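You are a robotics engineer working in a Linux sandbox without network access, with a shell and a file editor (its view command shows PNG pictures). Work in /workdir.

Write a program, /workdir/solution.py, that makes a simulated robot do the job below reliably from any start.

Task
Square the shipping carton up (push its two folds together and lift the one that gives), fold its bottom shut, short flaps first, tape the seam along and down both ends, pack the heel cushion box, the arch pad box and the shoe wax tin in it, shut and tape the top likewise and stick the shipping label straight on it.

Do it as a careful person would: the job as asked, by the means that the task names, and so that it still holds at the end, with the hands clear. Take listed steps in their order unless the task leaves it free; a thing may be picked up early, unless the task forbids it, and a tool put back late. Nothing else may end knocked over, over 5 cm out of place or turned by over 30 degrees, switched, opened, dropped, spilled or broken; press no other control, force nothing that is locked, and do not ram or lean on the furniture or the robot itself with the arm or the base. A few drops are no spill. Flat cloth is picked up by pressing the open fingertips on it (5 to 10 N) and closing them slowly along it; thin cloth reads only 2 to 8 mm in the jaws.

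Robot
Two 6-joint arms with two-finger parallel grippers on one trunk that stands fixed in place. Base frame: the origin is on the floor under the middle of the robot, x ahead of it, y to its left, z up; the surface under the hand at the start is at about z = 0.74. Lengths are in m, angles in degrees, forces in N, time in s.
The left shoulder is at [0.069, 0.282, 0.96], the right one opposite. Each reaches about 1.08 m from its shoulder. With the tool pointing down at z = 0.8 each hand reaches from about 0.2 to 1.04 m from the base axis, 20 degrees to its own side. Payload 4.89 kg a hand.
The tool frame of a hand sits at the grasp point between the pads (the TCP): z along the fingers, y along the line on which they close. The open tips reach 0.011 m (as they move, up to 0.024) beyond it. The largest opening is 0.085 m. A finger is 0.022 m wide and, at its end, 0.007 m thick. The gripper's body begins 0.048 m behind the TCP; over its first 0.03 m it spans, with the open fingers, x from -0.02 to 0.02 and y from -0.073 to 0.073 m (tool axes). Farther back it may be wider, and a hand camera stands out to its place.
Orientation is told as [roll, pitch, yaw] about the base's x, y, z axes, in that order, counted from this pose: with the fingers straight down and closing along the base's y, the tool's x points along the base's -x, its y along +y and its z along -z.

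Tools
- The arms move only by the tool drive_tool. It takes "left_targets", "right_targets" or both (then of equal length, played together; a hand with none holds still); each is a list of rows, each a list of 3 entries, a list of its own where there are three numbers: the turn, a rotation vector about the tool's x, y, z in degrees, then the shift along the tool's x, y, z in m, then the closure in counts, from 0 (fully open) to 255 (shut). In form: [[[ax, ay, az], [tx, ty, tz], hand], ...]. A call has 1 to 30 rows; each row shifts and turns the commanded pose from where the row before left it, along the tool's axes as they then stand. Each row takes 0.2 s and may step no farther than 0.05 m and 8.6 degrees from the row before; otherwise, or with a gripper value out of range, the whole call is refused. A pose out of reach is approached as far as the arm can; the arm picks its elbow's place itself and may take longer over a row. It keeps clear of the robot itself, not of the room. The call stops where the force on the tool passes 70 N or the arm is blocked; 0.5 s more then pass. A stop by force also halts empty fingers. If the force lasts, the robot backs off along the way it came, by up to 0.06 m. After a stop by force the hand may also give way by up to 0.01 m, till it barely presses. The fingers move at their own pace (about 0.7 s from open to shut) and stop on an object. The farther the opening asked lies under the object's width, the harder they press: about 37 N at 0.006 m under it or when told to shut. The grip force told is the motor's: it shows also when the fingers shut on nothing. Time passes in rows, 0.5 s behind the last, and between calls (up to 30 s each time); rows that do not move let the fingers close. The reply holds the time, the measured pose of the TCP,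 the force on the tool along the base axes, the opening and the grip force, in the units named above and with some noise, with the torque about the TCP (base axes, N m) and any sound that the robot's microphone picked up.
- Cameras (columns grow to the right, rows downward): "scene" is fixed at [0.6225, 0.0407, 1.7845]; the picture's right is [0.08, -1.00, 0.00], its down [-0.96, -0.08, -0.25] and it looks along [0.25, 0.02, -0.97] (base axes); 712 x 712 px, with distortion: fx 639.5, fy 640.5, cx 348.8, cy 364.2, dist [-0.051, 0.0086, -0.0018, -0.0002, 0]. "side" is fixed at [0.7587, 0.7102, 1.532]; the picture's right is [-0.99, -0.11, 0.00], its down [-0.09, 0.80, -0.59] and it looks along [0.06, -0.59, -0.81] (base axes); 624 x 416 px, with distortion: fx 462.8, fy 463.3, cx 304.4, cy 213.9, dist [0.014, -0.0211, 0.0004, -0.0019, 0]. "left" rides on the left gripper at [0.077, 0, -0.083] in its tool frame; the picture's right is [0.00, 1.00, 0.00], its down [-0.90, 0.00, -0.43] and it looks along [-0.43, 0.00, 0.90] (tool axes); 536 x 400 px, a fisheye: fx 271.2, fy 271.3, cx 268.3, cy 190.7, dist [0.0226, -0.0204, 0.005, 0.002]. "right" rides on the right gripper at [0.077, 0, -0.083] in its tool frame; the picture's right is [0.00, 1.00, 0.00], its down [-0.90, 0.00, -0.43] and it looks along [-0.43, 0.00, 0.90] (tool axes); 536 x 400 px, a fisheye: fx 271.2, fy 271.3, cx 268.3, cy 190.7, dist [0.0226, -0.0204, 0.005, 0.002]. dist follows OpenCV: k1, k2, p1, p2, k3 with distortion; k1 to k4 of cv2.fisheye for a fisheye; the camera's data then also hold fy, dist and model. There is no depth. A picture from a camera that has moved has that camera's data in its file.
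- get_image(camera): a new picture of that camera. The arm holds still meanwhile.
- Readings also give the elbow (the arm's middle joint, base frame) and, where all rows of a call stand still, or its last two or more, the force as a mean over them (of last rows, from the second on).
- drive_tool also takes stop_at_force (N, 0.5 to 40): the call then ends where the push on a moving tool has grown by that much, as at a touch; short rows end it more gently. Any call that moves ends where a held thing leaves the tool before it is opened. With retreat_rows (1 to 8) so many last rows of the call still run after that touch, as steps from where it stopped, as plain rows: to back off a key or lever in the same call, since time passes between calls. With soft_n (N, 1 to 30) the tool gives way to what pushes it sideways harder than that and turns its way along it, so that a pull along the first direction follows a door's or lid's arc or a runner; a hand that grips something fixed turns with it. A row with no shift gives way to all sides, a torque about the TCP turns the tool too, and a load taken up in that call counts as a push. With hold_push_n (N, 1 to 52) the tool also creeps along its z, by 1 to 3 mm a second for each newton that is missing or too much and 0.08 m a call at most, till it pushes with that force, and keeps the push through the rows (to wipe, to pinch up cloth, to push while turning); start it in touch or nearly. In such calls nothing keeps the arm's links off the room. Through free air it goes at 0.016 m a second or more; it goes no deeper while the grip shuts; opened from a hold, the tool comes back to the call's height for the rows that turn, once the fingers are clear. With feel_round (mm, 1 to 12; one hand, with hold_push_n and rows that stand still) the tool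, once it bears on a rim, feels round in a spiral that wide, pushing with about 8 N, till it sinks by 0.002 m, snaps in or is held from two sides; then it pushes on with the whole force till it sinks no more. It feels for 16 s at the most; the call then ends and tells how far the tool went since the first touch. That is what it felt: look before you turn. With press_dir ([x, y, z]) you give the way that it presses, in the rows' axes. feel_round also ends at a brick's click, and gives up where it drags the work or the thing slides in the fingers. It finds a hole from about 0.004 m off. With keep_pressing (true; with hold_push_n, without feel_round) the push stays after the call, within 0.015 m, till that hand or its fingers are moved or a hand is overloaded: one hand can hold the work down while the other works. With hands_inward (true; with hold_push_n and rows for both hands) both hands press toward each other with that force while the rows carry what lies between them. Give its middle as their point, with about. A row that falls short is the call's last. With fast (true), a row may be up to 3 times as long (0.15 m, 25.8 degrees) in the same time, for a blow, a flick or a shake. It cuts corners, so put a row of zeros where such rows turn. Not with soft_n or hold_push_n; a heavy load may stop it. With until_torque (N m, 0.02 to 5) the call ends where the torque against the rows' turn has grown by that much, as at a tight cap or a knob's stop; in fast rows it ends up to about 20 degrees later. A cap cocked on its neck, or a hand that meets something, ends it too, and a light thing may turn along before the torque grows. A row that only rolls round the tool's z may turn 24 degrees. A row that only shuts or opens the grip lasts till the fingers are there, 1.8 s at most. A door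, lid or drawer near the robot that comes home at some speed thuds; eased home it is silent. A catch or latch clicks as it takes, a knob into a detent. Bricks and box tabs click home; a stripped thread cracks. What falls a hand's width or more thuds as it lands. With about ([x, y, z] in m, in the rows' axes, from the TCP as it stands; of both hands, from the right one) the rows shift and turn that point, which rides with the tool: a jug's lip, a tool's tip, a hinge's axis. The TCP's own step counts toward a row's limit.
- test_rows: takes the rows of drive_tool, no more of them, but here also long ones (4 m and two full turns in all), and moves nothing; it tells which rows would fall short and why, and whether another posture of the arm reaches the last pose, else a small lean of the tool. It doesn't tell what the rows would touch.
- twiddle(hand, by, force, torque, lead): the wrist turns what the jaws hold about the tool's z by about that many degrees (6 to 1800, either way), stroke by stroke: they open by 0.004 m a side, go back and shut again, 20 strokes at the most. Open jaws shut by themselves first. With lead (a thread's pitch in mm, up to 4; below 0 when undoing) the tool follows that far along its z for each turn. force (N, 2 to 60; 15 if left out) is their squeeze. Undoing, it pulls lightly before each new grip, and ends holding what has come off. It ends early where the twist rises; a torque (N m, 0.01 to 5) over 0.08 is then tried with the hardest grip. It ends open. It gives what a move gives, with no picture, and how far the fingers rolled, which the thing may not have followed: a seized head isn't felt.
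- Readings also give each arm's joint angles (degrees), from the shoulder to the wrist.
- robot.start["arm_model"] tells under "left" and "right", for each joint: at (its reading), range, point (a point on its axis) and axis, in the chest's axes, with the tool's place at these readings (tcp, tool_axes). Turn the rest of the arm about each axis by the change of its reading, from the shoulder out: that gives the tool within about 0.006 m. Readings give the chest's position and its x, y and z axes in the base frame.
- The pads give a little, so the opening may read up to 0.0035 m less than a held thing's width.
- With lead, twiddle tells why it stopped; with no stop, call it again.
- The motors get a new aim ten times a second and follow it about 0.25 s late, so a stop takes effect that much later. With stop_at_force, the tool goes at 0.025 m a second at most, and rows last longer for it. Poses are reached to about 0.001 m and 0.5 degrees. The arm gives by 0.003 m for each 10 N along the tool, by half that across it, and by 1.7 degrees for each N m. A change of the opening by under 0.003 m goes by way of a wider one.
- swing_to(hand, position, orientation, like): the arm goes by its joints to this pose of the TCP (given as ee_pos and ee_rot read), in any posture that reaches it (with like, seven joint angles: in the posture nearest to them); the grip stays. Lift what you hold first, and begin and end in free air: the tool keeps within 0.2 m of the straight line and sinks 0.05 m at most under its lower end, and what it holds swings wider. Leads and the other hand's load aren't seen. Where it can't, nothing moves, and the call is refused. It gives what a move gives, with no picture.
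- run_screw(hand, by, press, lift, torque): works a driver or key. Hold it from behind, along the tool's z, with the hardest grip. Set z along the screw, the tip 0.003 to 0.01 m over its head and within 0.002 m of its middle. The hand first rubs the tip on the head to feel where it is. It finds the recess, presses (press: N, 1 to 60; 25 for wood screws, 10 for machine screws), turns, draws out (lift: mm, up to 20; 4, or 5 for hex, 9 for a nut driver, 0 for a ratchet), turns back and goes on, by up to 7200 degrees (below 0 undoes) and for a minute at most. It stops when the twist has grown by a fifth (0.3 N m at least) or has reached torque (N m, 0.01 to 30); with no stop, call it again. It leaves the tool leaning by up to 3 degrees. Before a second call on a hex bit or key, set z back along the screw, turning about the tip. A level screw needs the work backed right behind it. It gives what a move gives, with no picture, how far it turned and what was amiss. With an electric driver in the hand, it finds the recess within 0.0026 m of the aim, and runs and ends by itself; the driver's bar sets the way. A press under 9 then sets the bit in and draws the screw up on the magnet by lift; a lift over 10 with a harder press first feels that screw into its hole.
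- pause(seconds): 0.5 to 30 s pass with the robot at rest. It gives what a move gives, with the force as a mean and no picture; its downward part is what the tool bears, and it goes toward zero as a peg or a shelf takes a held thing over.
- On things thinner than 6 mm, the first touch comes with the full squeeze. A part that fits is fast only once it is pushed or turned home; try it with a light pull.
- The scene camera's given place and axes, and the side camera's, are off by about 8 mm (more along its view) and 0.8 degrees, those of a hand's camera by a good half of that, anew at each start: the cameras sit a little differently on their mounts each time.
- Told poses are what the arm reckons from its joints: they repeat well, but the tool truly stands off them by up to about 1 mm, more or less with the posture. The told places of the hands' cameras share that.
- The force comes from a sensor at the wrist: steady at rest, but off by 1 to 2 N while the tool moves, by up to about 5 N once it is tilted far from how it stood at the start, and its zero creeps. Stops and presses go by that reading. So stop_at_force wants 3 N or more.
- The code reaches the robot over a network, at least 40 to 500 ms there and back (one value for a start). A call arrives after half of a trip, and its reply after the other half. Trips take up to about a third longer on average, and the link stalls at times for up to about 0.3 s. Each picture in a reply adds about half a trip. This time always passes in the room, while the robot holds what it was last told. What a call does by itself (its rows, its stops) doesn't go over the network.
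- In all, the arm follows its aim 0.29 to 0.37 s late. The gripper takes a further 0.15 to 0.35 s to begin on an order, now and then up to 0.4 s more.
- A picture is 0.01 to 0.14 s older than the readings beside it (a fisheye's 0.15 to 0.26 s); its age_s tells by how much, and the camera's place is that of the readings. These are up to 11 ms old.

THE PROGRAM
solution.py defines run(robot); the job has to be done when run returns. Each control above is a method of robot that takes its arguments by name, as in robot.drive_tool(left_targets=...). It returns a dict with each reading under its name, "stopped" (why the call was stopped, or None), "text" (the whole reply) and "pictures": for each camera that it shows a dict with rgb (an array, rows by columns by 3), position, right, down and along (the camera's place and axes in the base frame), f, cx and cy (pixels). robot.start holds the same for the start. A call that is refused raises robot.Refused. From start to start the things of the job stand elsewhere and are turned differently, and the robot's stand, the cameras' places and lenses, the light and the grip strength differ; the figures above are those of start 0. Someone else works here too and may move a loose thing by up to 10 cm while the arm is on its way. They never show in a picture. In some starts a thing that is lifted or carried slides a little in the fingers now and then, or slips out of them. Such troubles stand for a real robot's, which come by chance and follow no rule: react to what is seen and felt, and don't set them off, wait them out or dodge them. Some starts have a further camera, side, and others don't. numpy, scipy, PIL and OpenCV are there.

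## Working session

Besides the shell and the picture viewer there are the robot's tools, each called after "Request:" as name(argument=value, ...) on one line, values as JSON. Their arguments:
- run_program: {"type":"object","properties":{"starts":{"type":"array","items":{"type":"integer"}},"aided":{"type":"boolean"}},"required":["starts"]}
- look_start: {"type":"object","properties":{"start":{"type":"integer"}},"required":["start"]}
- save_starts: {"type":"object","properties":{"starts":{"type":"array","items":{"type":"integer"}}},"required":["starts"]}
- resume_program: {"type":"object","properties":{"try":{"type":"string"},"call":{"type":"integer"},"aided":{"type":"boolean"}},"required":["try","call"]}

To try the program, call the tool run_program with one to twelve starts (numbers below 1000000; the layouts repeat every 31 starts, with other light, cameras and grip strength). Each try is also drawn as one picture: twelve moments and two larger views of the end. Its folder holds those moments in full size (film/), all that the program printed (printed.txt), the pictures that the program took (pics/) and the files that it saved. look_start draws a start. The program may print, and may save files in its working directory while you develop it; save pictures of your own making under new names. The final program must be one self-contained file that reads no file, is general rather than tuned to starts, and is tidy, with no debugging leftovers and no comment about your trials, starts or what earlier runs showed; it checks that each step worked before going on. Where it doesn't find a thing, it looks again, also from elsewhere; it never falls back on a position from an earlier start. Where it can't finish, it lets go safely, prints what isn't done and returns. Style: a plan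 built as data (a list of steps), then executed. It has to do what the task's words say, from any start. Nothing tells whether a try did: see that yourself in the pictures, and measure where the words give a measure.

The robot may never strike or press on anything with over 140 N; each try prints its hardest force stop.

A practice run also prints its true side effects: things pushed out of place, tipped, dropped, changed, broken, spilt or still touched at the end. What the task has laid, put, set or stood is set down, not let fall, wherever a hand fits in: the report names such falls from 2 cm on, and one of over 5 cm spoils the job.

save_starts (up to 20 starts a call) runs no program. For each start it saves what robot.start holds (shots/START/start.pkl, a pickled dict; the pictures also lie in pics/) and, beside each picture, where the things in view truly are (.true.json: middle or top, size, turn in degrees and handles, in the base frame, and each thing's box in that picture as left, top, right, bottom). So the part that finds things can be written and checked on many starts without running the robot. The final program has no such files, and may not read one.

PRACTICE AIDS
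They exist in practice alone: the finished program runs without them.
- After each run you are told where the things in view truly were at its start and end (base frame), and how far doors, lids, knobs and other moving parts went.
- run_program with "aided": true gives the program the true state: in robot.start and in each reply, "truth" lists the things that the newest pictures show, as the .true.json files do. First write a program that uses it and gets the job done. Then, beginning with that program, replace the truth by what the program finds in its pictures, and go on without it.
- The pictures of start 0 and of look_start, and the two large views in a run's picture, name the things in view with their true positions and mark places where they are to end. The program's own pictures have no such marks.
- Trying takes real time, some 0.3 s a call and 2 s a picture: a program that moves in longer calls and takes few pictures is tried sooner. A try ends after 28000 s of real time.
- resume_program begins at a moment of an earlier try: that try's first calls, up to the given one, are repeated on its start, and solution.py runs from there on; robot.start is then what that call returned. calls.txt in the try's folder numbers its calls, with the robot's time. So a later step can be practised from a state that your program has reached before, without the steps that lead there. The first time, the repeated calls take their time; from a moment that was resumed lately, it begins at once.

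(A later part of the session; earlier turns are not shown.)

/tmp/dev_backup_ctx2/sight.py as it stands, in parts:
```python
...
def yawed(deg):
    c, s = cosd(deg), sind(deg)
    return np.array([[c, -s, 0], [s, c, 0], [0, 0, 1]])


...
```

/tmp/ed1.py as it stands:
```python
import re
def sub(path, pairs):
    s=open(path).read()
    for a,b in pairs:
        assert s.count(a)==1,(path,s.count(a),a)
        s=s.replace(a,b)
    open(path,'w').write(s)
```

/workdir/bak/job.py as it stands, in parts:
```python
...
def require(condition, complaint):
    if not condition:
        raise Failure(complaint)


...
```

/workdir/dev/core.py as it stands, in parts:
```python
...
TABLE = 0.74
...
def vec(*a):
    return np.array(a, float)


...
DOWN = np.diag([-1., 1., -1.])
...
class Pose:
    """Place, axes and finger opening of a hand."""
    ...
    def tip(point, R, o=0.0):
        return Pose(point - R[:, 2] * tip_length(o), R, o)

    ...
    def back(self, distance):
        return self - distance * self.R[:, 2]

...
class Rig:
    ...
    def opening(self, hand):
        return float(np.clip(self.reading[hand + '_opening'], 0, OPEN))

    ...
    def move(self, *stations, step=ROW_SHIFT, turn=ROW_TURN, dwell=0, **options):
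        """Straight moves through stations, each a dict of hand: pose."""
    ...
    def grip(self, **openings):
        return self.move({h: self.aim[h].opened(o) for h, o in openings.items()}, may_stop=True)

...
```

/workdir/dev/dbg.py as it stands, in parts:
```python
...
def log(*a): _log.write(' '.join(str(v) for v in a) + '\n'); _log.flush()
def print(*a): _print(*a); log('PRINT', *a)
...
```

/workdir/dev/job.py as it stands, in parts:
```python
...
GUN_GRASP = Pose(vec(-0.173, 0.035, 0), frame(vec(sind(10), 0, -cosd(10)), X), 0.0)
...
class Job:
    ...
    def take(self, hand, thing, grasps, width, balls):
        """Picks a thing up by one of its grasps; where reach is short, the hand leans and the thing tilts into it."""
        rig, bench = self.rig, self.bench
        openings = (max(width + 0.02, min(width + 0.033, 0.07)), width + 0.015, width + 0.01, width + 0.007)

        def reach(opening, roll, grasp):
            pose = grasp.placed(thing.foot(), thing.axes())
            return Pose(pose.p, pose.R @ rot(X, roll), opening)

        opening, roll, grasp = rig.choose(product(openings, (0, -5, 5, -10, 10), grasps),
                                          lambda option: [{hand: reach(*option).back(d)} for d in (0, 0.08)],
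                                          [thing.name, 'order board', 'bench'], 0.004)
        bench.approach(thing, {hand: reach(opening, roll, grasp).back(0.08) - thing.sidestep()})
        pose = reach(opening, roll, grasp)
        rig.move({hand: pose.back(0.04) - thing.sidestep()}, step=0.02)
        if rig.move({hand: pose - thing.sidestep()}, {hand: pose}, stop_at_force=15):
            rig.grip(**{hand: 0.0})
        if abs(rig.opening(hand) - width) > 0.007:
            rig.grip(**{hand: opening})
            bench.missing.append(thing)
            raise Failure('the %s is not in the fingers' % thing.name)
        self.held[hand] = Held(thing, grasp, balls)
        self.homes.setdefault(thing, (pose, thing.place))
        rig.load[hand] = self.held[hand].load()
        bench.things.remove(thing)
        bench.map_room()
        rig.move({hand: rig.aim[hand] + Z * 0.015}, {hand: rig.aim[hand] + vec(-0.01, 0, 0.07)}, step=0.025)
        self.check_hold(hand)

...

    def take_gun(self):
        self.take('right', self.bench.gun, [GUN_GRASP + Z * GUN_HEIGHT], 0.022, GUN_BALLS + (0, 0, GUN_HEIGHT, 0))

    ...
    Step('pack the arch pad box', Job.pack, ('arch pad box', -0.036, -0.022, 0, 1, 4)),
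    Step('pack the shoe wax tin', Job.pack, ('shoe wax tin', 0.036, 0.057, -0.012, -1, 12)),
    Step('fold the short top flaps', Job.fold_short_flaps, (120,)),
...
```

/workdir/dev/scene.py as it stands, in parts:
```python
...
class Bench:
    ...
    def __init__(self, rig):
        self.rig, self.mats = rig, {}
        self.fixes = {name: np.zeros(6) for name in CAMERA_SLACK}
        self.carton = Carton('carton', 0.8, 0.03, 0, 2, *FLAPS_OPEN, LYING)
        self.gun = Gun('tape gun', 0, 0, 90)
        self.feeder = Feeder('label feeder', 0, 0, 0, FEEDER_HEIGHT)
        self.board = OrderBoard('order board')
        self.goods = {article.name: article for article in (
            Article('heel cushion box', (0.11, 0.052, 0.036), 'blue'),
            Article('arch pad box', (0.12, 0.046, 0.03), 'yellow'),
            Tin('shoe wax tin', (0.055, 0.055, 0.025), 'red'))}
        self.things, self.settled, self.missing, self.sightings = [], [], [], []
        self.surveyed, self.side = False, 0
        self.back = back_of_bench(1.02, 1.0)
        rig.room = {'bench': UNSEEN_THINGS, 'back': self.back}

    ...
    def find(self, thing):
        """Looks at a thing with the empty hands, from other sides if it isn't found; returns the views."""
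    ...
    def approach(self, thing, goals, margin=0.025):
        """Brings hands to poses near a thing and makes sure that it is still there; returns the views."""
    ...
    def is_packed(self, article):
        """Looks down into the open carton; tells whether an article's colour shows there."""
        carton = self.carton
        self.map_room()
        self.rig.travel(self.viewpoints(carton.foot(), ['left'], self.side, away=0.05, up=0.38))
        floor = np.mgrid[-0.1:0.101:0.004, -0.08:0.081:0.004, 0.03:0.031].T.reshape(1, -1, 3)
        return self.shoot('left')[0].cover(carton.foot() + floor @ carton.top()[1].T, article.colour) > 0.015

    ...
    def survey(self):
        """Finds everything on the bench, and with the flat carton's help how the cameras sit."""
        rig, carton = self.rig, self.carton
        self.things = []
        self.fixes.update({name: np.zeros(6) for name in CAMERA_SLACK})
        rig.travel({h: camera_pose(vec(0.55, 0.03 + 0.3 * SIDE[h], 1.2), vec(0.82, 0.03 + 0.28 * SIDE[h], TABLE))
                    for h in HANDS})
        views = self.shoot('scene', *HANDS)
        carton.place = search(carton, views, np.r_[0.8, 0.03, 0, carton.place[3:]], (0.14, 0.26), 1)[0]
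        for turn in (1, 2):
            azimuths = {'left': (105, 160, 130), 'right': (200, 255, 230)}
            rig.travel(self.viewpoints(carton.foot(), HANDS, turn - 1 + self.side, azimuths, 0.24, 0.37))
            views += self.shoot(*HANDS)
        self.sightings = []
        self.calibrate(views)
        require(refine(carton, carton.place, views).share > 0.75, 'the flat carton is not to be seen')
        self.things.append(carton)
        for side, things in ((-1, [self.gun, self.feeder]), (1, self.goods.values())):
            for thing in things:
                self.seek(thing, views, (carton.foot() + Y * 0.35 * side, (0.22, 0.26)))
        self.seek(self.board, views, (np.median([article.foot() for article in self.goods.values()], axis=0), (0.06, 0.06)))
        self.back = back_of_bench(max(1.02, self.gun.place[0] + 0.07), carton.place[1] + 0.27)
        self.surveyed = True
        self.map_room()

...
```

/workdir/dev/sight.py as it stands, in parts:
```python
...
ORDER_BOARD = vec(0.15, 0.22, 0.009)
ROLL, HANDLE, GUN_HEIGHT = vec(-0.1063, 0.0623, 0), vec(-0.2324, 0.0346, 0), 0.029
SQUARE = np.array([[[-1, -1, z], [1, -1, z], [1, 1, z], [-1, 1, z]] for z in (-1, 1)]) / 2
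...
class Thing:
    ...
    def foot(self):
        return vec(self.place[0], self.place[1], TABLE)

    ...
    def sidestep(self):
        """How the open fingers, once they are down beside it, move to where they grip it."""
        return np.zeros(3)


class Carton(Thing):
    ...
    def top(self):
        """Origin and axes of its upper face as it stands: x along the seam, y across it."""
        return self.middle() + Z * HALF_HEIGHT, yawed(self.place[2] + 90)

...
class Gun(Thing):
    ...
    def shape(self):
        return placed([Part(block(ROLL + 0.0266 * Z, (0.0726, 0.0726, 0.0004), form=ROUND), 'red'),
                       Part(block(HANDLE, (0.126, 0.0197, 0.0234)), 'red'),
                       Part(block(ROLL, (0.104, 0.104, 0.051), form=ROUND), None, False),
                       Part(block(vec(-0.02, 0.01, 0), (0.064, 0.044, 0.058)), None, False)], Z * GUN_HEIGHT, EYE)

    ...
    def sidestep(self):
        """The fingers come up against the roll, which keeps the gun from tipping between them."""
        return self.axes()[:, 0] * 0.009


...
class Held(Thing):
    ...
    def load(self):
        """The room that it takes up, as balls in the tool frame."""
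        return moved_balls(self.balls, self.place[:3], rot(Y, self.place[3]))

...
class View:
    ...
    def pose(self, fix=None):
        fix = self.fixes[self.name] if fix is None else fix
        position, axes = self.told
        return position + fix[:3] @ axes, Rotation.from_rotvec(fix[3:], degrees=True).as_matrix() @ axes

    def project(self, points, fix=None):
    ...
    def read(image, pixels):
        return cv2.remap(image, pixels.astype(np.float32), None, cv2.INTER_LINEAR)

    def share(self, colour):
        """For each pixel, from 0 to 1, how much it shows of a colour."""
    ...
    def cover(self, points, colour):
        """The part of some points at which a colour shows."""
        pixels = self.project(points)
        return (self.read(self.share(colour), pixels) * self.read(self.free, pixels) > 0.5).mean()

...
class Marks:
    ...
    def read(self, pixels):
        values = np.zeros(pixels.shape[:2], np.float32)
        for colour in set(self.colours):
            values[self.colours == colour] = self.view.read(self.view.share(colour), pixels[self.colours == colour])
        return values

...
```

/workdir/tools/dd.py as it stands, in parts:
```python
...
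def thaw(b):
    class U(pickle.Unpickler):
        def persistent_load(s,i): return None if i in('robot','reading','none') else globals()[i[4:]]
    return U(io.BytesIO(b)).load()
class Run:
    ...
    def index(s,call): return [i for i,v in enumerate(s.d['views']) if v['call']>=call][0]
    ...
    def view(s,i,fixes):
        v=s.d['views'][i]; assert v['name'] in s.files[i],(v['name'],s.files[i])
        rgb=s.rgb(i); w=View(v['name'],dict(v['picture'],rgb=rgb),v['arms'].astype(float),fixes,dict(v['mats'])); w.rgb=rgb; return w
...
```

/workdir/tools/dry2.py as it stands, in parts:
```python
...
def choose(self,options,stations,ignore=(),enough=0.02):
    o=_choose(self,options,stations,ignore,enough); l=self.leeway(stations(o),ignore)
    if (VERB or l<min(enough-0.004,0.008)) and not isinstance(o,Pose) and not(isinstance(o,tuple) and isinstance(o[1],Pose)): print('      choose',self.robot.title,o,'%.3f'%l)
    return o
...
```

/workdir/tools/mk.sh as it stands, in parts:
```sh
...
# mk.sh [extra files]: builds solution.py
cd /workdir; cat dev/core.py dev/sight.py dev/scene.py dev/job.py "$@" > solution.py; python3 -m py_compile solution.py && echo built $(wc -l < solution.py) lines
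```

```bash
cd /workdir && python3 - <<'E'
import json,glob
f=sorted(glob.glob('shots/*/pics/*scene.true.json'))[0]
d=json.load(open(f))
for t in (d if isinstance(d,list) else d.get('things',d)):
    print({k:v for k,v in t.items() if k in('name','size','centre','top','yaw')})
E
grep -n "COLOURS\|EDGE_BLEED\|MAT_TONE" dev/sight.py | head; sed -n '/^COLOURS/,/^def /p' dev/sight.py; sed -n '/^class Held/,/^class /p' dev/sight.py
```

```text
{'name': 'shipping carton', 'centre': [0.845, 0.09, 0.742], 'size': [0.22, 0.101, 0.004], 'yaw': -107.0}
{'name': 'heel cushion box', 'centre': [0.872, 0.438, 0.767], 'size': [0.11, 0.052, 0.036], 'yaw': 136.0}
{'name': 'shipping carton inside', 'top': [0.803, 0.103, 0.833], 'size': [0.208, 0.168], 'yaw': -107.0}
{'name': 'arch pad box', 'centre': [0.817, 0.381, 0.764], 'size': [0.12, 0.046, 0.03], 'yaw': 136.0}
{'name': 'shoe wax tin', 'centre': [0.762, 0.323, 0.761], 'size': [0.056, 0.056, 0.025], 'yaw': 136.0}
{'name': 'shipping label', 'centre': [0.717, -0.301, 0.815], 'size': [0.092, 0.138, 0.0], 'yaw': -104.0}
{'name': 'shipping carton back bottom flap', 'centre': [0.7, -0.053, 0.752]}
{'name': 'shipping carton right bottom flap', 'centre': [0.698, -0.074, 0.745]}
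{'name': 'label feeder', 'centre': [0.731, -0.304, 0.777], 'size': [0.12, 0.118, 0.075], 'yaw': -104.0}
{'name': 'shipping carton back wall', 'centre': [0.792, -0.082, 0.752]}
{'name': 'shipping carton back top flap', 'centre': [0.884, -0.111, 0.752]}
{'name': 'shipping carton front bottom flap', 'centre': [0.754, 0.118, 0.742]}
{'name': 'shipping carton left bottom flap', 'centre': [0.763, 0.136, 0.749]}
{'name': 'order board', 'centre': [0.818, 0.382, 0.744], 'size': [0.15, 0.22, 0.009], 'yaw': 136.0}
{'name': 'red tape gun', 'centre': [0.883, -0.338, 0.769], 'size': [0.307, 0.125, 0.058], 'yaw': 90.0}
242:COLOURS = {'card': (1, 0.5, 0, -0.12, 0.3), 'red': (1, -0.4, 0, 0.05, 0.55), 'yellow': (-0.3, 1, 0, 0.47, 0.77),
244:MAT_TONE = vec(-0.3, 0.25, 0)
245:EDGE_BLEED = defaultdict(lambda: 0.55, {'printed red': -1.3})
285:        self.tone += (MAT_TONE - mats[name]).astype(np.float32)
344:            *weights, low, high = COLOURS[colour]
437:        self.edge = start + (offset - [EDGE_BLEED[colour] for colour in self.colours])[:, None] * self.normal
COLOURS = {'card': (1, 0.5, 0, -0.12, 0.3), 'red': (1, -0.4, 0, 0.05, 0.55), 'yellow': (-0.3, 1, 0, 0.47, 0.77),
           'blue': (-0.3, -1, 0, -0.15, 0.25), 'white': (0, -1, 1, -0.2, 0.3)}
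MAT_TONE = vec(-0.3, 0.25, 0)
EDGE_BLEED = defaultdict(lambda: 0.55, {'printed red': -1.3})
CAMERA_SLACK = {'scene': (0.008, 0.8), 'left': (0.005, 0.5), 'right': (0.005, 0.5)}


def ramp(value, low, high):
class Held(Thing):
    """A thing in a hand; its place is how far it has slid along the tool's axes and turned between the pads."""

    def __init__(self, thing, grasp, balls):
        super().__init__(thing.name, 0, 0, 0, 0)
        self.thing, self.pose, self.balls = thing, grasp, moved_balls(balls, *grasp.inverse())
        self.gripped, self.spread = placed(thing.shape_in_hand(), *grasp.inverse()), thing.play

    def load(self):
        """The room that it takes up, as balls in the tool frame."""
        return moved_balls(self.balls, self.place[:3], rot(Y, self.place[3]))

    def parts(self, place=None):
        place = self.place if place is None else place
        return placed(placed(self.gripped, place[:3], rot(Y, place[3])), self.pose.p, self.pose.R)

    def other_shapes(self):
        return [vec(0, 0, 0, turn) for turn in (-25, 25, -50, 50)]

    def carrying(self, pose):
        """The hand's pose that brings the thing to where this pose would, had it not slid."""
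        R = pose.R @ rot(Y, -np.clip(self.place[3], -self.thing.righting, self.thing.righting))
        return Pose(pose.p - R @ (self.place[:3] * (1, 0, 1)), R, pose.o)


# ------------------------------------------------------------------ vision

COLOURS = {'card': (1, 0.5, 0, -0.12, 0.3), 'red': (1, -0.4, 0, 0.05, 0.55), 'yellow': (-0.3, 1, 0, 0.47, 0.77),
           'blue': (-0.3, -1, 0, -0.15, 0.25), 'white': (0, -1, 1, -0.2, 0.3)}
MAT_TONE = vec(-0.3, 0.25, 0)
EDGE_BLEED = defaultdict(lambda: 0.55, {'printed red': -1.3})
CAMERA_SLACK = {'scene': (0.008, 0.8), 'left': (0.005, 0.5), 'right': (0.005, 0.5)}


def ramp(value, low, high):
    return np.clip((value - low) / (high - low), 0, 1)


def faces(corners):
    """Outward normals of a prism's sides, floor and lid, and a point of each."""
    low, high = corners
    edges = np.roll(low, -1, 0) - low
    lid = np.cross(edges[0], edges[1])
    normals, points = np.vstack([np.cross(edges, high[0] - low[0]), lid, lid]), np.vstack([low, low[0], high[0]])
    return normals * np.sign(((points - corners.mean((0, 1))) * normals).sum(1))[:, None], points


def ray_depths(eye, rays, corners):
    """How far each ray goes before it meets a prism."""
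    normals, points = faces(corners)
    closing = rays @ normals.T
    depth = ((points - eye) * normals).sum(1) / np.where(closing == 0, 1e-30, closing)
    enter, leave = np.where(closing < 0, depth, 0).max(1), np.where(closing < 0, np.inf, depth).min(1)
    return np.where(enter < leave, enter, np.inf)


class View:
```

```bash
cd /workdir && cat > /tmp/v.py <<'E'
exec(open('tools/dd.py').read())
np.set_printoptions(precision=3)
for d in sorted(glob.glob('runs/050_start*')+glob.glob('runs/049*')):
    L=open(d+'/log.txt').read(); R=Run(os.path.basename(d)); out=[]
    for col,i in re.findall(r'cover printed (\w+).* view (\d+)',L)[:4]:
        i=int(i); call=R.d['views'][i]['call']
        job=thaw(R.d['states'][max(c for c in R.d['states'] if c<=call)][1]); c=job.carton
        v=R.view(i,job.bench.fixes)
        floor=np.mgrid[-0.1:0.101:0.002,-0.08:0.081:0.002,0.03:0.031].T.reshape(1,-1,3)
        px=v.project(c.foot()+floor@c.top()[1].T)
        t=v.read(v.tone,px)[0]
        a=t@vec(1,-0.4,0); b=t@vec(1,-0.7,0)
        s=v.read(v.share('red'),px)[0]
        out.append('%s %.2f %.2f m%.4f p%.4f|'%(col[0],np.percentile(a,99.3),np.percentile(b,99.3),s.mean(),(v.read(v.share('printed red'),px)>.5).mean()))
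    print(d[-3:],*out)
E
python3 /tmp/v.py
```

```text
124 b 0.02 -0.08 m0.0000 p0.0000| y 0.00 -0.10 m0.0000 p0.0000| r 0.99 0.88 m0.0360 p0.0370|
155 b 0.01 -0.09 m0.0000 p0.0000| y -0.01 -0.09 m0.0000 p0.0000| r 1.02 0.93 m0.0369 p0.0600|
157 b 0.09 -0.05 m0.0000 p0.0000| y 0.04 -0.08 m0.0000 p0.0000| r 0.35 0.27 m0.0105 p0.0296|
160 b 0.01 -0.10 m0.0000 p0.0000| y 0.01 -0.10 m0.0000 p0.0000| r 0.41 0.33 m0.0134 p0.0264|
163 b 0.02 -0.09 m0.0000 p0.0000| y -0.00 -0.09 m0.0000 p0.0000| r 0.43 0.33 m0.0117 p0.0242|
166 b 0.01 -0.10 m0.0000 p0.0000| y 0.00 -0.10 m0.0000 p0.0000| r 0.42 0.33 m0.0132 p0.0211|
168 b -0.00 -0.10 m0.0000 p0.0000| y 0.01 -0.10 m0.0000 p0.0000| r 0.40 0.30 m0.0104 p0.0216|
171 b 0.01 -0.09 m0.0000 p0.0000| y -0.01 -0.09 m0.0000 p0.0000| r 0.37 0.27 m0.0066 p0.0072| r 0.34 0.26 m0.0073 p0.0093|
173 b 0.08 -0.07 m0.0000 p0.0000| y 0.01 -0.10 m0.0000 p0.0000| r 0.41 0.31 m0.0112 p0.0230|
176 b 0.01 -0.09 m0.0000 p0.0000| y 0.02 -0.08 m0.0000 p0.0000| r 0.36 0.29 m0.0092 p0.0188|
179 b 0.00 -0.12 m0.0000 p0.0000| b 0.04 -0.09 m0.0000 p0.0000| y -0.01 -0.10 m0.0000 p0.0000| r 0.42 0.33 m0.0107 p0.0143|
181 b 0.02 -0.09 m0.0000 p0.0000| y 0.00 -0.10 m0.0000 p0.0000| r 0.50 0.41 m0.0117 p0.0164|
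183
```

```bash
cd /workdir && cp -r dev bak/dev_050 && grep -l "tape gun is no longer\|tape gun is not in" runs/0[45]*/log.txt; sed -n '/== step 8/,/== step 10/p' runs/050_start166/log.txt | cut -c1-190 | head -60; sed -n 60,110p dev/sight.py
```

```text
== step 8 tape the bottom after call 118 rss 324
119 251.1 take:1550/tr/ap[20] |r 974 -468 850 F0.7 0.7 0.0 o55.2 T-0.11 0.09 0.00 g0
   SYNC right -0.7 -1.0 2.4 0.1 -0.3 0.0
   loc#21 tape gun 1010.2 -272.6 91.3 | sh 1.00 fm 30 n 114 fits 1 cpu 0.1
123 254.4 take:1552[3] |r 976 -463 808 F0.8 0.2 0.2 o55.2 T-0.04 0.08 -0.02 g0
124 257.1 take:1553[2] |r 980 -447 769 F1.1 -1.4 -0.1 o55.2 T-0.05 0.11 0.02 g0
125 258.7 take:1554/gr[1] |r 979 -447 773 F-0.7 -0.8 6.8 o22.1 T-0.07 0.47 0.09 g22
126 260.5 take:1564[4] |r 970 -447 839 F0.5 0.4 -4.5 o22.1 T-0.33 -0.04 -0.03 g22
   HELD#22 tape gun 4.0 -0.6 0.9 -3.8 share 1.00 firm 7 seen 22
129 263.7 tape:1658/tr/ap[4] |l 680 83 1056 F-0.4 0.1 -0.3 o85.1
   loc#23 carton 728.9 42.7 51.0 88.3 87.0 48.9 90.0 | sh 0.93 fm 111 n 423 fits 1 cpu 0.1
133 268.7 tape:1660[9] |l 679 85 952 F0.4 -0.7 14.5 o68.0
134 274.4 tape:1664/tr[23] |r 894 -91 1059 F4.5 4.1 -6.4 o22.1 T0.13 -0.05 0.11 g22
   HELD#24 tape gun 3.0 -0.3 1.3 -5.5 share 1.00 firm 3 seen 22
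137 277.5 tape:1666[4] |r 884 -83 1058 F4.7 4.2 -6.7 o22.1 T0.16 -0.04 0.12 g22
138 279.1 tape:1672[4] |r 874 -76 1058 F4.4 4.1 -7.1 o22.1 T0.21 -0.07 0.07 g22
139 280.5 tape:1672[3] |r 872 -74 1059 F5.7 2.7 -7.4 o22.1 T0.00 -0.39 0.03 g22
140 281.9 tape:1672[3] |r 869 -72 1058 F7.0 1.4 -5.9 o22.1 T-0.33 -0.48 0.01 g22 heard: rip
141 283.3 tape:1672[3] |r 868 -71 1058 F7.6 0.8 -6.3 o22.4 T-0.26 -0.55 0.09 g22
142 284.7 tape:1672[3] |r 866 -69 1059 F7.3 1.1 -6.2 o22.4 T-0.32 -0.59 0.02 g22
143 286.1 tape:1672[3] |r 866 -68 1058 F7.7 1.2 -6.6 o22.7 T-0.25 -0.65 0.03 g22
144 288.1 tape:1676[6] |r 868 -71 1083 F5.2 3.4 -6.6 o22.4 T-0.06 -0.22 0.01 g21
145 293.1 tape:1678[21] |r 798 -15 1126 F5.3 3.6 6.8 o22.1 T0.14 -0.16 -0.03 g22 heard: snap, rip
FAILURE the tape has torn [('tape', 1678), ('lay', 1648), ('require', 2051), ('require', 26)]
PRINT Trouble while trying to tape the bottom: the tape has torn.
147 295.4 free_hands:1845[4] |l 676 88 960 F0.5 0.2 -0.1 o64.8 |r 792 -24 1129 F5.4 5.0 -2.8 o22.1 STOP in row 3 (left hand): the held thing left the tool; 
148 296.4 free_hands:1845[1] |l 666 92 1001 F-0.2 0.3 0.1 o64.3 |r 772 -43 1149 F4.8 4.3 -6.3 o22.1
149 302.8 put_back:1610/tr[25] |l 619 420 1079 F0.0 -0.5 0.2 o85.1 |r 969 -448 878 F0.8 0.6 -4.4 o22.1 heard: snap
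   HELD#25 tape gun 4.7 -0.9 1.5 -5.1 share 1.00 firm 7 seen 22
152 308.9 put_back:1612[5] |r 979 -450 788 F0.4 1.4 -4.5 o22.1
153 310.9 set_down:1597[12] |r 980 -450 773 F0.8 1.0 -2.5 o22.1 STOP in row 6 (right hand): the force on the tool changed
154 312.4 set_down:1604/gr[1] |r 980 -450 773 F0.9 0.9 -0.6 o54.7
155 313.9 put_back:1617[3] |r 972 -480 849 F0.5 0.9 -1.0 o54.7
156 319.7 recover:1859/tr/fi[23] |l 674 192 1150 F-0.1 0.4 -0.3 o85.1 |r 714 -113 1147 F1.0 0.5 -0.8 o85.1
   SYNC right -1.3 2.5 -2.2 0.2 0.4 0.1
   loc#26 carton 730.7 45.0 50.4 89.5 89.5 78.7 90.0 | sh 0.77 fm 151 n 552 fits 4 cpu 1.0
== step 8 tape the bottom after call 160 rss 328
161 328.9 take:1550/tr/ap[23] |r 973 -468 846 F0.1 0.7 -0.6 o55.2 T-0.11 0.01 -0.03 g0
   SYNC right 0.8 1.4 -1.0 0.1 -0.2 -0.3
   loc#27 tape gun 1017.4 -272.2 89.1 | sh 0.97 fm 25 n 110 fits 1 cpu 0.1
165 331.8 take:1552[2] |r 976 -460 808 F0.2 0.5 -0.8 o55.2 T-0.07 0.00 -0.02 g0
166 334.6 take:1553[2] |r 980 -445 769 F0.3 -1.1 0.0 o55.2 T-0.09 0.02 0.00 g0
167 336.6 take:1554/gr[1] |r 979 -445 772 F-2.1 0.1 5.1 o22.1 T-0.02 0.50 0.10 g22
168 338.2 take:1564[4] |r 970 -445 839 F0.0 0.8 -5.1 o22.1 T-0.36 -0.12 -0.05 g22
   HELD#28 tape gun 2.9 -0.5 1.2 -3.4 share 1.00 firm 7 seen 22
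171 341.5 tape:1658/tr/ap[5] |l 682 85 1057 F0.5 0.6 0.0 o85.1
   loc#29 carton 730.6 44.4 50.7 89.5 89.5 78.7 90.0 | sh 0.93 fm 92 n 317 fits 1 cpu 0.1
175 346.7 tape:1660[9] |l 680 86 952 F0.7 -1.4 15.3 o67.5
176 352.5 tape:1664/tr[24] |r 895 -92 1060 F4.0 4.7 -7.2 o22.1 T0.20 -0.10 0.00 g22
   HELD#30 tape gun 2.3 -0.4 1.3 -5.1 share 1.00 firm 3 seen 22
179 355.5 tape:1666[4] |r 885 -84 1060 F4.4 5.0 -7.1 o22.1 T0.15 -0.06 0.02 g22
180 357.1 tape:1672[4] |r 876 -75 1060 F4.5 4.7 -6.8 o22.1 T0.14 -0.05 0.05 g21
181 358.5 tape:1672[3] |r 874 -74 1060 F6.0 3.2 -6.2 o22.1 T-0.12 -0.30 0.03 g21
182 359.9 tape:1672[3] |r 871 -72 1060 F7.1 1.7 -6.7 o22.1 T-0.29 -0.56 -0.01 g22 heard: rip
183 361.3 tape:1672[3] |r 869 -71 1060 F7.1 1.7 -6.8 o22.4 T-0.26 -0.63 -0.07 g22
184 362.7 tape:1672[3] |r 868 -70 1060 F7.5 1.9 -6.5 o22.4 T-0.28 -0.63 -0.06 g22
185 364.1 tape:1672[3] |r 867 -69 1060 F7.5 2.0 -6.6 o22.7 T-0.29 -0.64 -0.07 g22
186 366.1 tape:1676[6] |r 870 -71 1084 F5.1 3.9 -7.5 o22.4 T0.02 -0.31 -0.03 g22
187 371.1 tape:1678[21] |r 800 -14 1125 F5.2 4.6 1.4 o22.1 T0.06 -0.07 -0.03 g22 heard: rip
188 373.9 tape:1680[10] |r 736 39 1125 F4.5 4.5 0.9 o22.1 T-0.02 -0.28 -0.14 g22 heard: rip
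    def middle(self):
        return all_corners(self.parts()).mean(0)

    def axes(self):
        return yawed(self.place[2])

    def parts(self, place=None):
        place = self.place if place is None else place
        return placed(self.shape(*place[3:]), vec(place[0], place[1], TABLE), yawed(place[2]))

    def is_near(self, place, distance, angle):
        return np.linalg.norm(self.place[:2] - place[:2]) < distance and abs(wrap(self.place[2] - place[2])) < angle

    def spreads(self, rigid):
        """How far each part of its place is free to change in a fit; a rigid fit doesn't let it bend."""
        return self.spread

    def other_shapes(self):
        """Its place with each other shape that it might have."""
        return []

    def postures(self, place):
        """A place with each posture in which it may have come to rest there."""
        return [place]

    def shape_in_hand(self):
        return self.shape(*self.place[3:])

    def sidestep(self):
        """How the open fingers, once they are down beside it, move to where they grip it."""
        return np.zeros(3)


class Carton(Thing):
    """Its place goes on with the angle between its walls, those of its upper flaps, and how far it is tipped."""
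    grain, least_share, turns = 0.012, 0.5, np.arange(-48, 49, 8)
    opened, bottom_shut = False, False

    shear = property(lambda self: self.place[3])
    flaps = property(lambda self: self.place[4:6])
    tipped = property(lambda self: self.place[6])

    def spreads(self, rigid):
        bends = (3 if self.bottom_shut else 15 * self.opened,) + (15 * self.is_standing(),) * 2
        return self.spread + (() if rigid else bends)

    def is_standing(self):
        return self.tipped in (BOTTOM_UP, TOP_UP)

    def shape(self, shear, short, long, tipped):
        bottom = (short, long) if tipped == BOTTOM_UP else (90 * self.bottom_shut,) * 2
```

```bash
cd /workdir && cat > /tmp/e.py <<'E'
exec(open('/tmp/ed1.py').read().split('\nsub(')[0])
sub('dev/sight.py',[('''        """The part of some points at which a colour shows."""
        pixels = self.project(points)
        return (self.read(self.share(colour), pixels) * self.read(self.free, pixels) > 0.5).mean()''',
'''        """How much of a colour shows at some points, on average."""
        pixels = self.project(points)
        return (self.read(self.share(colour), pixels) * self.read(self.free, pixels)).mean()''')])
sub('dev/scene.py',[('''        floor = np.mgrid[-0.1:0.101:0.004, -0.08:0.081:0.004, 0.03:0.031].T.reshape(1, -1, 3)''','''        floor = np.mgrid[-0.1:0.101:0.002, -0.08:0.081:0.002, 0.03:0.031].T.reshape(1, -1, 3)'''),
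('article.colour) > 0.015','article.colour) > 0.003'),
('''        self.surveyed = True
''','''        self.gun_place, self.surveyed = self.gun.place, True
'''),
('''        self.surveyed, self.side = False, 0''','''        self.gun_place, self.surveyed, self.side = None, False, 0''')])
sub('dev/job.py',[('''        rig.move({hand: pose.back(0.04) - thing.sidestep()}, step=0.02)
        if rig.move({hand: pose - thing.sidestep()}, {hand: pose}, stop_at_force=15):
            rig.grip(**{hand: 0.0})
        if abs(rig.opening(hand) - width) > 0.007:
''','''        reached = rig.move({hand: pose - thing.sidestep()}, {hand: pose}, stop_at_force=15)
        if reached:
            rig.grip(**{hand: 0.0})
        if not reached or abs(rig.opening(hand) - width) > 0.007:
'''),
('''    def take_gun(self):
''','''    def draw_gun_out(self):
        """Slides the gun, under the fingertips, away from the back of the bench, where the hand has no room to grip it."""
        rig, bench, gun = self.rig, self.bench, self.bench.gun

        def spot(place, point):
            return vec(place[0], place[1], TABLE + GUN_HEIGHT) + yawed(place[2]) @ point

        def press(place, height, turn):
            return {'right': Pose.tip(spot(place, ROLL) + Z * height, yawed(place[2] + turn) @ DOWN, 0.045)}

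        if (spot(gun.place, GUN_GRASP.p) - spot(bench.gun_place, GUN_GRASP.p))[0] < 0.012:
            return
        goal = bench.gun_place + Y * (spot(gun.place, ROLL) - spot(bench.gun_place, ROLL))[1]
        turn = rig.choose(range(0, 360, 30), lambda turn: [press(place, ROLL_TOP, turn) for place in (gun.place, goal)],
                          [gun.name], 0.03)
        bench.approach(gun, press(gun.place, 0.1, turn))
        require(not rig.move(press(gun.place, ROLL_TOP - 0.006, turn), stop_at_force=5), 'the tape gun is not under the fingers')
        height = min(rig.aim['right'].p[2] - press(gun.place, 0, turn)['right'].p[2], ROLL_TOP) - 0.004
        rig.move(*(press(place, height, turn) for place in (gun.place, gun.place, goal)), step=0.008, turn=3, stop_at_force=30)
        rig.move({'right': rig.aim['right'] + Z * 0.02}, {'right': rig.aim['right'] + Z * 0.08})
        gun.elsewhere, gun.place = [gun.place], goal
        bench.find(gun)
        require((spot(gun.place, GUN_GRASP.p) - spot(bench.gun_place, GUN_GRASP.p))[0] < 0.012, 'the tape gun did not slide along')

    def take_gun(self):
        self.draw_gun_out()
'''),
("('shoe wax tin', 0.036, 0.057, -0.012, -1, 12)","('shoe wax tin', 0.036, 0.06, -0.015, -1, 12)")])
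sub('dev/sight.py',[('ROLL, HANDLE, GUN_HEIGHT = vec(-0.1063, 0.0623, 0), vec(-0.2324, 0.0346, 0), 0.029','ROLL, HANDLE, GUN_HEIGHT, ROLL_TOP = vec(-0.1063, 0.0623, 0), vec(-0.2324, 0.0346, 0), 0.029, 0.0266'),
('ROLL + 0.0266 * Z','ROLL + ROLL_TOP * Z')])
E
python3 /tmp/e.py; cat tools/res.py; cat > /tmp/v.py <<'E'
exec(open('tools/dd.py').read())
for d in sorted(glob.glob('runs/050_start*')+glob.glob('runs/049*')):
    L=open(d+'/log.txt').read(); R=Run(os.path.basename(d)); out=[]
    for col,i in re.findall(r'cover printed (\w+).* view (\d+)',L)[:4]:
        i=int(i); call=R.d['views'][i]['call']
        job=thaw(R.d['states'][max(c for c in R.d['states'] if c<=call)][1]); c=job.carton
        v=R.view(i,job.bench.fixes)
        floor=np.mgrid[-0.1:0.101:0.002,-0.08:0.081:0.002,0.03:0.031].T.reshape(1,-1,3)
        out.append(col[0]+' '+' '.join('%.4f'%v.cover(c.foot()+floor@c.top()[1].T,'printed '+k) for k in('blue','yellow','red'))+' |')
    print(d[-3:],*out)
E
python3 /tmp/v.py
```

```text
# res.py run_dir call [last_step]: builds solution.py that resumes from the step that began after that call
import sys,pickle,io,zlib,base64,subprocess
class U(pickle.Unpickler):
    def persistent_load(s,i): return type('C',(),{'__new__':lambda c,*a:object.__new__(c)})
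d=U(open('/workdir/runs/%s/dump.pkl'%sys.argv[1],'rb')).load(); n=int(sys.argv[2]); number,blob=d['states'][n]
open('/tmp/resume.py','w').write('RESUME=%r\n'%base64.b64encode(zlib.compress(pickle.dumps((n,number,blob)))).decode()+('LAST_STEP=%s\n'%sys.argv[3] if len(sys.argv)>3 else ''))
subprocess.run(['/workdir/tools/mk.sh','dev/dbg.py','/tmp/resume.py']); print('step',number)
124 b 0.1766 0.0002 0.0000 | y 0.0889 0.2032 0.0000 | r 0.0816 0.1839 0.0362 |
155 b 0.1654 0.0000 0.0000 | y 0.1861 0.1590 0.0000 | r 0.1866 0.1614 0.0595 |
157 b 0.1638 0.0012 0.0000 | y 0.1752 0.1404 0.0000 | r 0.1887 0.1061 0.0304 |
160 b 0.1413 0.0004 0.0000 | y 0.1503 0.1279 0.0000 | r 0.1680 0.1372 0.0308 |
163 b 0.1583 0.0004 0.0000 | y 0.1770 0.1654 0.0000 | r 0.1731 0.1558 0.0251 |
166 b 0.1436 0.0001 0.0000 | y 0.1544 0.1171 0.0000 | r 0.1581 0.1150 0.0249 |
168 b 0.1388 0.0001 0.0000 | y 0.1422 0.0944 0.0000 | r 0.1504 0.0981 0.0227 |
171 b 0.1494 0.0000 0.0000 | y 0.1863 0.0775 0.0000 | r 0.1540 0.0643 0.0132 | r 0.1690 0.0708 0.0158 |
173 b 0.1429 0.0003 0.0000 | y 0.1595 0.1115 0.0000 | r 0.1710 0.1412 0.0239 |
176 b 0.1710 0.0002 0.0000 | y 0.1748 0.1328 0.0000 | r 0.1715 0.1307 0.0214 |
179 b 0.0000 0.0005 0.0000 | b 0.1411 0.0001 0.0000 | y 0.1619 0.1415 0.0000 | r 0.1661 0.1377 0.0205 |
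181 b 0.1493 0.0004 0.0000 | y 0.1665 0.1448 0.0000 | r 0.1524 0.1279 0.0180 |
183
```

```bash
cd /workdir && cat > /tmp/e.py <<'E'
exec(open('/tmp/ed1.py').read().split('\nsub(')[0])
sub('dev/scene.py',[('article.colour) > 0.003','article.colour) > 0.004')])
s=open('dev/job.py').read()
a=s.index('    def draw_gun_out'); b=s.index('    def take_gun')
s=s[:a]+'''    def draw_gun_out(self):
        """Slides the gun, under the fingertips, away from the back of the bench, where the hand has no room to grip it."""
        rig, bench, gun = self.rig, self.bench, self.bench.gun

        def spot(place, point):
            return vec(place[0], place[1], TABLE + GUN_HEIGHT) + yawed(place[2]) @ point

        def strayed(point):
            return spot(gun.place, point) - spot(bench.gun_place, point)

        def press(place, height, turn):
            return {'right': Pose.tip(spot(place, ROLL + Z * (ROLL_TOP + height)), yawed(place[2] + turn) @ DOWN, 0.045)}

        if strayed(GUN_GRASP.p)[0] < 0.012:
            return
        goal = bench.gun_place + Y * strayed(ROLL)[1]
        turn = rig.choose(range(0, 360, 30), lambda turn: [press(place, 0, turn) for place in (gun.place, goal)],
                          [gun.name, 'bench'], 0.03)
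        bench.approach(gun, press(gun.place, 0.07, turn))
        require(not rig.move(press(gun.place, -0.012, turn), stop_at_force=5), 'the tape gun is not under the fingers')
        height = (rig.aim['right'].p - press(gun.place, 0, turn)['right'].p)[2] - 0.004
        rig.move(press(gun.place, height, turn), dwell=1)
        rig.move(press(goal, height, turn), step=0.008, turn=3, stop_at_force=25)
        rig.move({'right': rig.aim['right'] + Z * 0.08})
        gun.elsewhere, gun.place = [gun.place], goal
        bench.find(gun)
        require(strayed(GUN_GRASP.p)[0] < 0.012, 'the tape gun did not slide along')

'''+s[b:]
open('dev/job.py','w').write(s)
E
python3 /tmp/e.py; python3 tools/res.py 050_start183 146 10; echo "Bench.gun_place = vec(0.9385,-0.1212,95.1)" >> solution.py
```

```text
built 2128 lines
step 8
```

Request:
resume_program(try="050_start183", call=146)

```text
start 183: the program ran to its end; ended at 428 s after 64 calls; force stops 0; side effects: none; picture: runs/051_start183/film.png
truly, at the start (base frame, m): heel cushion box middle [0.7, 0.561, 0.767], turned -154.0 degrees; shipping carton inside top [0.776, 0.211, 0.833], turned -92.0 degrees; arch pad box middle [0.736, 0.489, 0.764], turned -154.0 degrees; shoe wax tin middle [0.77, 0.419, 0.761], turned -154.0 degrees; shipping label middle [0.677, -0.138, 0.815], turned -100.0 degrees; label feeder middle [0.69, -0.141, 0.777], turned -100.0 degrees; shipping carton back bottom flap middle [0.719, 0.032, 0.752], turned to 0.0 degrees (shut 90.0, open 0.0); shipping carton right bottom flap middle [0.722, 0.012, 0.745], turned to -0.0 degrees (shut 90.0, open 0.0); order board middle [0.735, 0.491, 0.744], turned -154.0 degrees; shipping carton back wall middle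 [0.815, 0.029, 0.752], turned to 178.0 degrees (shut 90.0, open 0.0); shipping carton front bottom flap middle [0.725, 0.212, 0.742], turned to 0.0 degrees (shut 90.0, open 0.0); shipping carton left bottom flap middle [0.729, 0.232, 0.749], turned to 0.0 degrees (shut 90.0, open 0.0); shipping carton back top flap middle [0.912, 0.027, 0.752], turned to 0.0 degrees (shut 90.0, open 0.0); red tape gun middle [0.898, -0.266, 0.769], turned 95.0 degrees; shipping carton left wall middle [0.821, 0.229, 0.749], turned to 2.0 degrees (shut 90.0, open 0.0)
truly, at the end (base frame, m): shipping carton middle [0.664, 0.081, 0.881], turned -39.0 degrees; heel cushion box middle [0.7, 0.561, 0.767], turned -154.0 degrees; shipping carton inside top [0.722, 0.152, 0.926], turned -39.0 degrees; arch pad box middle [0.736, 0.489, 0.764], turned -154.0 degrees; shoe wax tin middle [0.77, 0.419, 0.761], turned -154.0 degrees; shipping label middle [0.677, -0.138, 0.815], turned -100.0 degrees; shipping carton left bottom flap middle [0.672, 0.191, 0.928], turned to 90.0 degrees (shut 90.0, open 0.0); shipping carton right bottom flap middle [0.777, 0.11, 0.928], turned to 90.0 degrees (shut 90.0, open 0.0); shipping carton front bottom flap middle [0.693, 0.117, 0.932], turned to 90.2 degrees (shut 90.0, open 0.0); shipping carton left wall middle [0.638, 0.221, 0.881], turned to 87.9 degrees (shut 90.0, open 0.0); shipping carton back bottom flap middle [0.756, 0.184, 0.932], turned to 90.2 degrees (shut 90.0, open 0.0); shipping carton right wall middle [0.811, 0.08, 0.881], turned to 87.9 degrees (shut 90.0, open 0.0); shipping carton back wall middle [0.785, 0.22, 0.881], turned to 92.1 degrees (shut 90.0, open 0.0); shipping carton left top flap middle [0.638, 0.221, 0.789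], turned to -0.0 degrees (shut 90.0, open 0.0); shipping carton right top flap middle [0.811, 0.08, 0.789], turned to -0.0 degrees (shut 90.0, open 0.0); shipping carton front top flap middle [0.664, 0.081, 0.785], turned to 0.3 degrees (shut 90.0, open 0.0)
truly, parts that move: shipping carton back bottom flap turns from 90 (shut) to 0 (open) degrees: 0 at the start, 0 to 90.3 on the way, 90.2 at the end; shipping carton right bottom flap turns from 90 (shut) to 0 (open) degrees: -0 at the start, -0 to 124.2 on the way, 90 at the end; shipping carton back wall turns from 90 (shut) to 0 (open) degrees: 178 at the start, 48.6 to 178 on the way, 92.1 at the end; shipping carton front bottom flap turns from 90 (shut) to 0 (open) degrees: 0 at the start, 0 to 90.3 on the way, 90.2 at the end; shipping carton left bottom flap turns from 90 (shut) to 0 (open) degrees: 0 at the start, 0 to 114.7 on the way, 90 at the end; shipping carton back top flap turns from 90 (shut) to 0 (open) degrees: 0 at the start, 0 to 2.8 on the way, 2.4 at the end; shipping carton left wall turns from 90 (shut) to 0 (open) degrees: 2 at the start, 2 to 131.4 on the way, 87.9 at the end; shipping carton left top flap turns from 90 (shut) to 0 (open) degrees: 0 at the start, 0 to 0 on the way, -0 at the end
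The carton is packed, taped and labelled.
```

```bash
cd /workdir && head -32 runs/051_start183/log.txt | cut -c1-200; grep -n "put_back\|set_down\|tape |" runs/051_start183/log.txt | cut -c1-200
```

```text
== step 8 tape the bottom after call 146 rss 94
147 295.1 draw_gun_out:1639/tr/ap[15] |r 931 -271 887 F-0.2 -0.2 0.4 o44.8
   SYNC right -1.4 -0.7 -0.1 0.2 0.1 0.2
151 301.1 draw_gun_out:1640[2] |r 933 -272 816 F-0.1 -0.2 1.3 o45.2 STOP in row 2 (right hand): the force on the tool changed
152 302.3 draw_gun_out:1642[2] |r 934 -272 816 F-3.1 -0.5 6.8 o45.6
153 305.0 draw_gun_out:1643[7] |r 887 -271 816 F3.1 -1.4 6.3 o45.6
154 306.2 draw_gun_out:1644[2] |r 886 -270 892 F0.3 -0.3 -0.5 o45.2
155 310.1 draw_gun_out:1646/tr/fi[13] |l 752 -194 1050 F-1.0 -1.0 0.3 o85.3 |r 799 -403 1049 F-0.1 0.7 -0.1 o85.3
   loc#1 tape gun 934.3 -153.4 99.3 | sh 0.96 fm 49 n 201 fits 1 cpu 0.1
160 318.4 take:1550/tr/ap[22] |r 932 -352 848 F-0.5 -0.1 0.8 o55.2 T0.00 -0.09 -0.02 g0
   loc#2 tape gun 937.2 -157.0 98.6 | sh 0.86 fm 21 n 107 fits 1 cpu 0.1
164 324.8 take:1552[3] |r 928 -332 769 F-0.3 -0.7 0.3 o55.2 T0.09 -0.07 -0.01 g0
165 326.4 take:1554/gr[1] |r 928 -333 770 F-0.2 -0.7 1.9 o22.0 T0.07 -0.06 0.00 g26
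166 328.0 take:1564[4] |r 918 -334 839 F-0.1 -0.3 -4.0 o22.0 T-0.19 -0.15 -0.01 g26
   HELD#3 tape gun 0.2 0.8 0.4 -0.5 share 1.00 firm 7 seen 22
169 332.6 tape:1687/tr/ap[10] |l 674 194 1057 F-1.0 -0.9 0.3 o85.3
   loc#4 carton 722.3 152.4 48.8 89.1 91.0 52.4 90.0 | sh 0.89 fm 137 n 451 fits 1 cpu 0.1
173 337.2 tape:1689[9] |l 673 195 952 F-0.8 -1.9 15.4 o68.0
174 344.3 tape:1693/tr[29] |r 881 12 1056 F1.6 2.7 -3.9 o22.0 T0.04 0.10 -0.09 g26
   HELD#5 tape gun 0.6 0.5 0.6 -1.4 share 1.00 firm 3 seen 22
177 347.6 tape:1695[4] |r 872 22 1057 F1.8 2.8 -4.1 o22.0 T0.06 0.08 -0.08 g25
178 349.2 tape:1701[4] |r 863 29 1057 F2.9 1.7 -4.7 o22.0 T-0.04 -0.16 -0.12 g25
179 350.6 tape:1701[3] |r 860 31 1057 F4.2 -0.2 -4.0 o22.0 T-0.40 -0.38 -0.12 g26 heard: rip
180 352.1 tape:1701[3] |r 859 31 1057 F5.2 -1.0 -3.7 o22.0 T-0.43 -0.47 -0.08 g26
181 353.5 tape:1701[3] |r 858 32 1057 F5.3 -0.6 -3.3 o22.4 T-0.51 -0.45 -0.13 g26
182 355.5 tape:1705[6] |r 860 32 1080 F3.3 1.2 -5.0 o22.4 T-0.22 -0.31 -0.19 g26
183 360.5 tape:1707[21] |r 792 90 1123 F2.5 2.2 6.4 o22.0 T0.12 -0.03 -0.20 g26 heard: rip
184 363.4 tape:1709[10] |r 729 145 1123 F3.0 2.2 3.9 o22.0 T0.01 -0.12 -0.10 g26 heard: rip, rip
185 365.2 tape:1714[2] |l 647 218 983 F-1.2 -0.8 0.0 o84.8
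186 368.9 tape:1715/tr[13] |l 772 209 990 F-0.5 0.2 0.1 o0.0
187 370.7 tape:1717[5] |l 772 209 959 F-1.0 -0.4 9.0 o0.0
188 372.2 tape:1718[3] |l 772 209 959 F-2.7 0.1 16.9 o0.0
43:198 405.0 put_back:1610/tr[30] |l 620 420 1080 F-0.5 -0.7 -0.2 o85.3 |r 808 -296 1000 F-0.2 0.3 -3.5 o22.0
44:199 406.6 put_back:1610/tr[4] |l 620 420 1080 F-1.0 -1.0 -0.1 o85.3 |r 909 -296 880 F-0.2 -0.2 -3.7 o22.0
46:202 412.9 put_back:1612[5] |r 919 -296 791 F-0.4 -0.2 -4.0 o22.0
47:203 415.2 set_down:1597[12] |r 919 -296 770 F-0.2 0.1 -2.1 o22.0 STOP in row 8 (right hand): the force on the tool changed
48:204 416.6 set_down:1604/gr[1] |r 919 -296 770 F-0.1 -0.2 0.5 o54.7
49:205 418.0 put_back:1617[3] |r 921 -321 848 F0.1 -0.1 -0.3 o54.7
54:   tape |47 41 -16 |46 43 -21 |46 44 -19 |49 48 -12 |47 50 -1 |49 49 13 |46 50 26 |- - 26 |- - 26 |- 51 - |- 49 -
```

```bash
cd /workdir && for f in $(grep -l "tape gun has slipped\|tape.*held thing left the tool \[" runs/*/log.txt); do echo $f; grep -h "tape gun  \?[0-9]\|FAILURE" $f | cut -c1-100 | grep -v HELD | head -12; done 2>/dev/null | head -90
```

```text
runs/034_start42/log.txt
   loc#0 tape gun 1007.4 -270.7 92.1 | sh 0.90 fm 44 n 315 fits 3 cpu 3.7 | err -1.1 1.1 0.1
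   loc#20 tape gun 1008.6 -275.4 91.3 | sh 0.83 fm 19 n 111 fits 1 cpu 0.1 | err 0.1 -3.6 -0.7
FAILURE the heel cushion box has slid in the fingers [('pack', 1655), ('check_hold', 1502), ('requir
   loc#54 tape gun 1014.3 -275.3 89.1 | sh 0.82 fm 17 n 108 fits 1 cpu 0.1 | err -0.2 -2.8 -0.9
FAILURE the tape gun has slipped out of the fingers [('return_gun', 1541), ('put_back', 1526), ('set
   loc#59 tape gun 971.9 -261.0 105.3 | sh 0.83 fm 28 n 144 fits 1 cpu 0.1 | err -1.9 1.1 0.3
   loc#61 tape gun 971.3 -264.4 105.4 | sh 0.82 fm 18 n 111 fits 1 cpu 0.1 | err -2.6 -2.3 0.4
FAILURE the tape gun has slipped out of the fingers [('return_gun', 1540), ('take_gun', 1535), ('tak
   loc#62 tape gun 992.4 -270.3 103.9 | sh 0.85 fm 34 n 144 fits 1 cpu 0.1 | err -1.1 1.0 -0.1
   loc#64 tape gun 991.6 -273.8 103.9 | sh 0.82 fm 18 n 111 fits 1 cpu 0.1 | err -1.9 -2.5 -0.1
runs/034_start62/log.txt
   loc#0 tape gun 934.6 -193.6 90.1 | sh 0.91 fm 52 n 364 fits 3 cpu 3.5 | err 0.1 1.9 0.1
   loc#20 tape gun 936.2 -197.4 89.2 | sh 0.89 fm 22 n 119 fits 1 cpu 0.1 | err 1.7 -1.9 -0.8
FAILURE the tape gun has slipped out of the fingers [('tape', 1563), ('take_gun', 1535), ('take', 14
   loc#21 tape gun 943.4 -202.6 88.3 | sh 0.88 fm 39 n 208 fits 1 cpu 0.1 | err -1.1 1.8 0.3
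   loc#23 tape gun 944.5 -206.0 87.5 | sh 0.90 fm 23 n 119 fits 1 cpu 0.1 | err 0.1 -1.6 -0.5
runs/043_start120/log.txt
   loc#0 tape gun 1001.9 -252.6 89.0 | sh 0.90 fm 52 n 336 fits 3 cpu 4.1
   loc#24 tape gun 1004.7 -256.7 88.2 | sh 0.89 fm 24 n 114 fits 1 cpu 0.1
FAILURE the tape gun has slipped out of the fingers [('tape', 1613), ('take_gun', 1578), ('take', 15
   loc#58 tape gun 1016.1 -268.5 85.4 | sh 0.94 fm 35 n 122 fits 1 cpu 0.1
   loc#60 tape gun 1018.5 -272.0 84.7 | sh 0.86 fm 21 n 112 fits 1 cpu 0.1
FAILURE the tape does not cover the seam [('check_tape', 1686)]
FAILURE the tape does not cover the seam [('check_tape', 1686)]
FAILURE the tape does not cover the seam [('check_tape', 1686)]
FAILURE the tape does not cover the seam [('check_tape', 1686)]
runs/050_start160/log.txt
   loc#0 tape gun 938.7 -159.0 90.4 | sh 0.94 fm 53 n 337 fits 3 cpu 4.5
   loc#20 tape gun 941.6 -163.7 89.5 | sh 0.82 fm 18 n 110 fits 1 cpu 0.1
   loc#48 tape gun 945.0 -163.6 88.0 | sh 0.82 fm 16 n 112 fits 1 cpu 0.1
FAILURE the tape gun has slipped out of the fingers [('tape', 1657), ('take_gun', 1622), ('take', 15
   loc#49 tape gun 953.5 -169.3 85.7 | sh 0.93 fm 41 n 198 fits 1 cpu 0.1
   loc#51 tape gun 955.4 -174.0 84.9 | sh 0.82 fm 19 n 113 fits 1 cpu 0.0
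runs/050_start183/log.txt
   loc#0 tape gun 934.6 -116.7 95.9 | sh 0.94 fm 56 n 358 fits 3 cpu 4.1
   loc#20 tape gun 938.5 -121.2 95.1 | sh 0.85 fm 24 n 116 fits 1 cpu 0.1
FAILURE a move was stopped in row 7 (right hand): the held thing left the tool [('tape', 1664), ('tr
   loc#23 tape gun 982.4 -158.1 96.4 | sh 0.97 fm 46 n 204 fits 4 cpu 0.9
   loc#26 tape gun 984.5 -161.3 96.0 | sh 0.84 fm 24 n 96 fits 1 cpu 0.1
FAILURE the tape gun has slipped out of the fingers [('tape', 1665), ('check_hold', 1586), ('see_hol
   loc#33 tape gun 982.5 -157.4 96.5 | sh 0.90 fm 7 n 61 fits 7 cpu 1.7
   loc#36 tape gun 984.6 -161.2 96.1 | sh 0.82 fm 23 n 97 fits 1 cpu 0.1
FAILURE the tape gun has slipped out of the fingers [('tape', 1665), ('check_hold', 1586), ('see_hol
   loc#43 tape gun 983.4 -158.6 95.9 | sh 0.97 fm 23 n 134 fits 7 cpu 1.9
   loc#45 tape gun 984.4 -161.5 96.1 | sh 0.82 fm 22 n 97 fits 1 cpu 0.1
FAILURE a move was stopped in row 2 (right hand): the force on the tool passed its limit at 70 N (th
```

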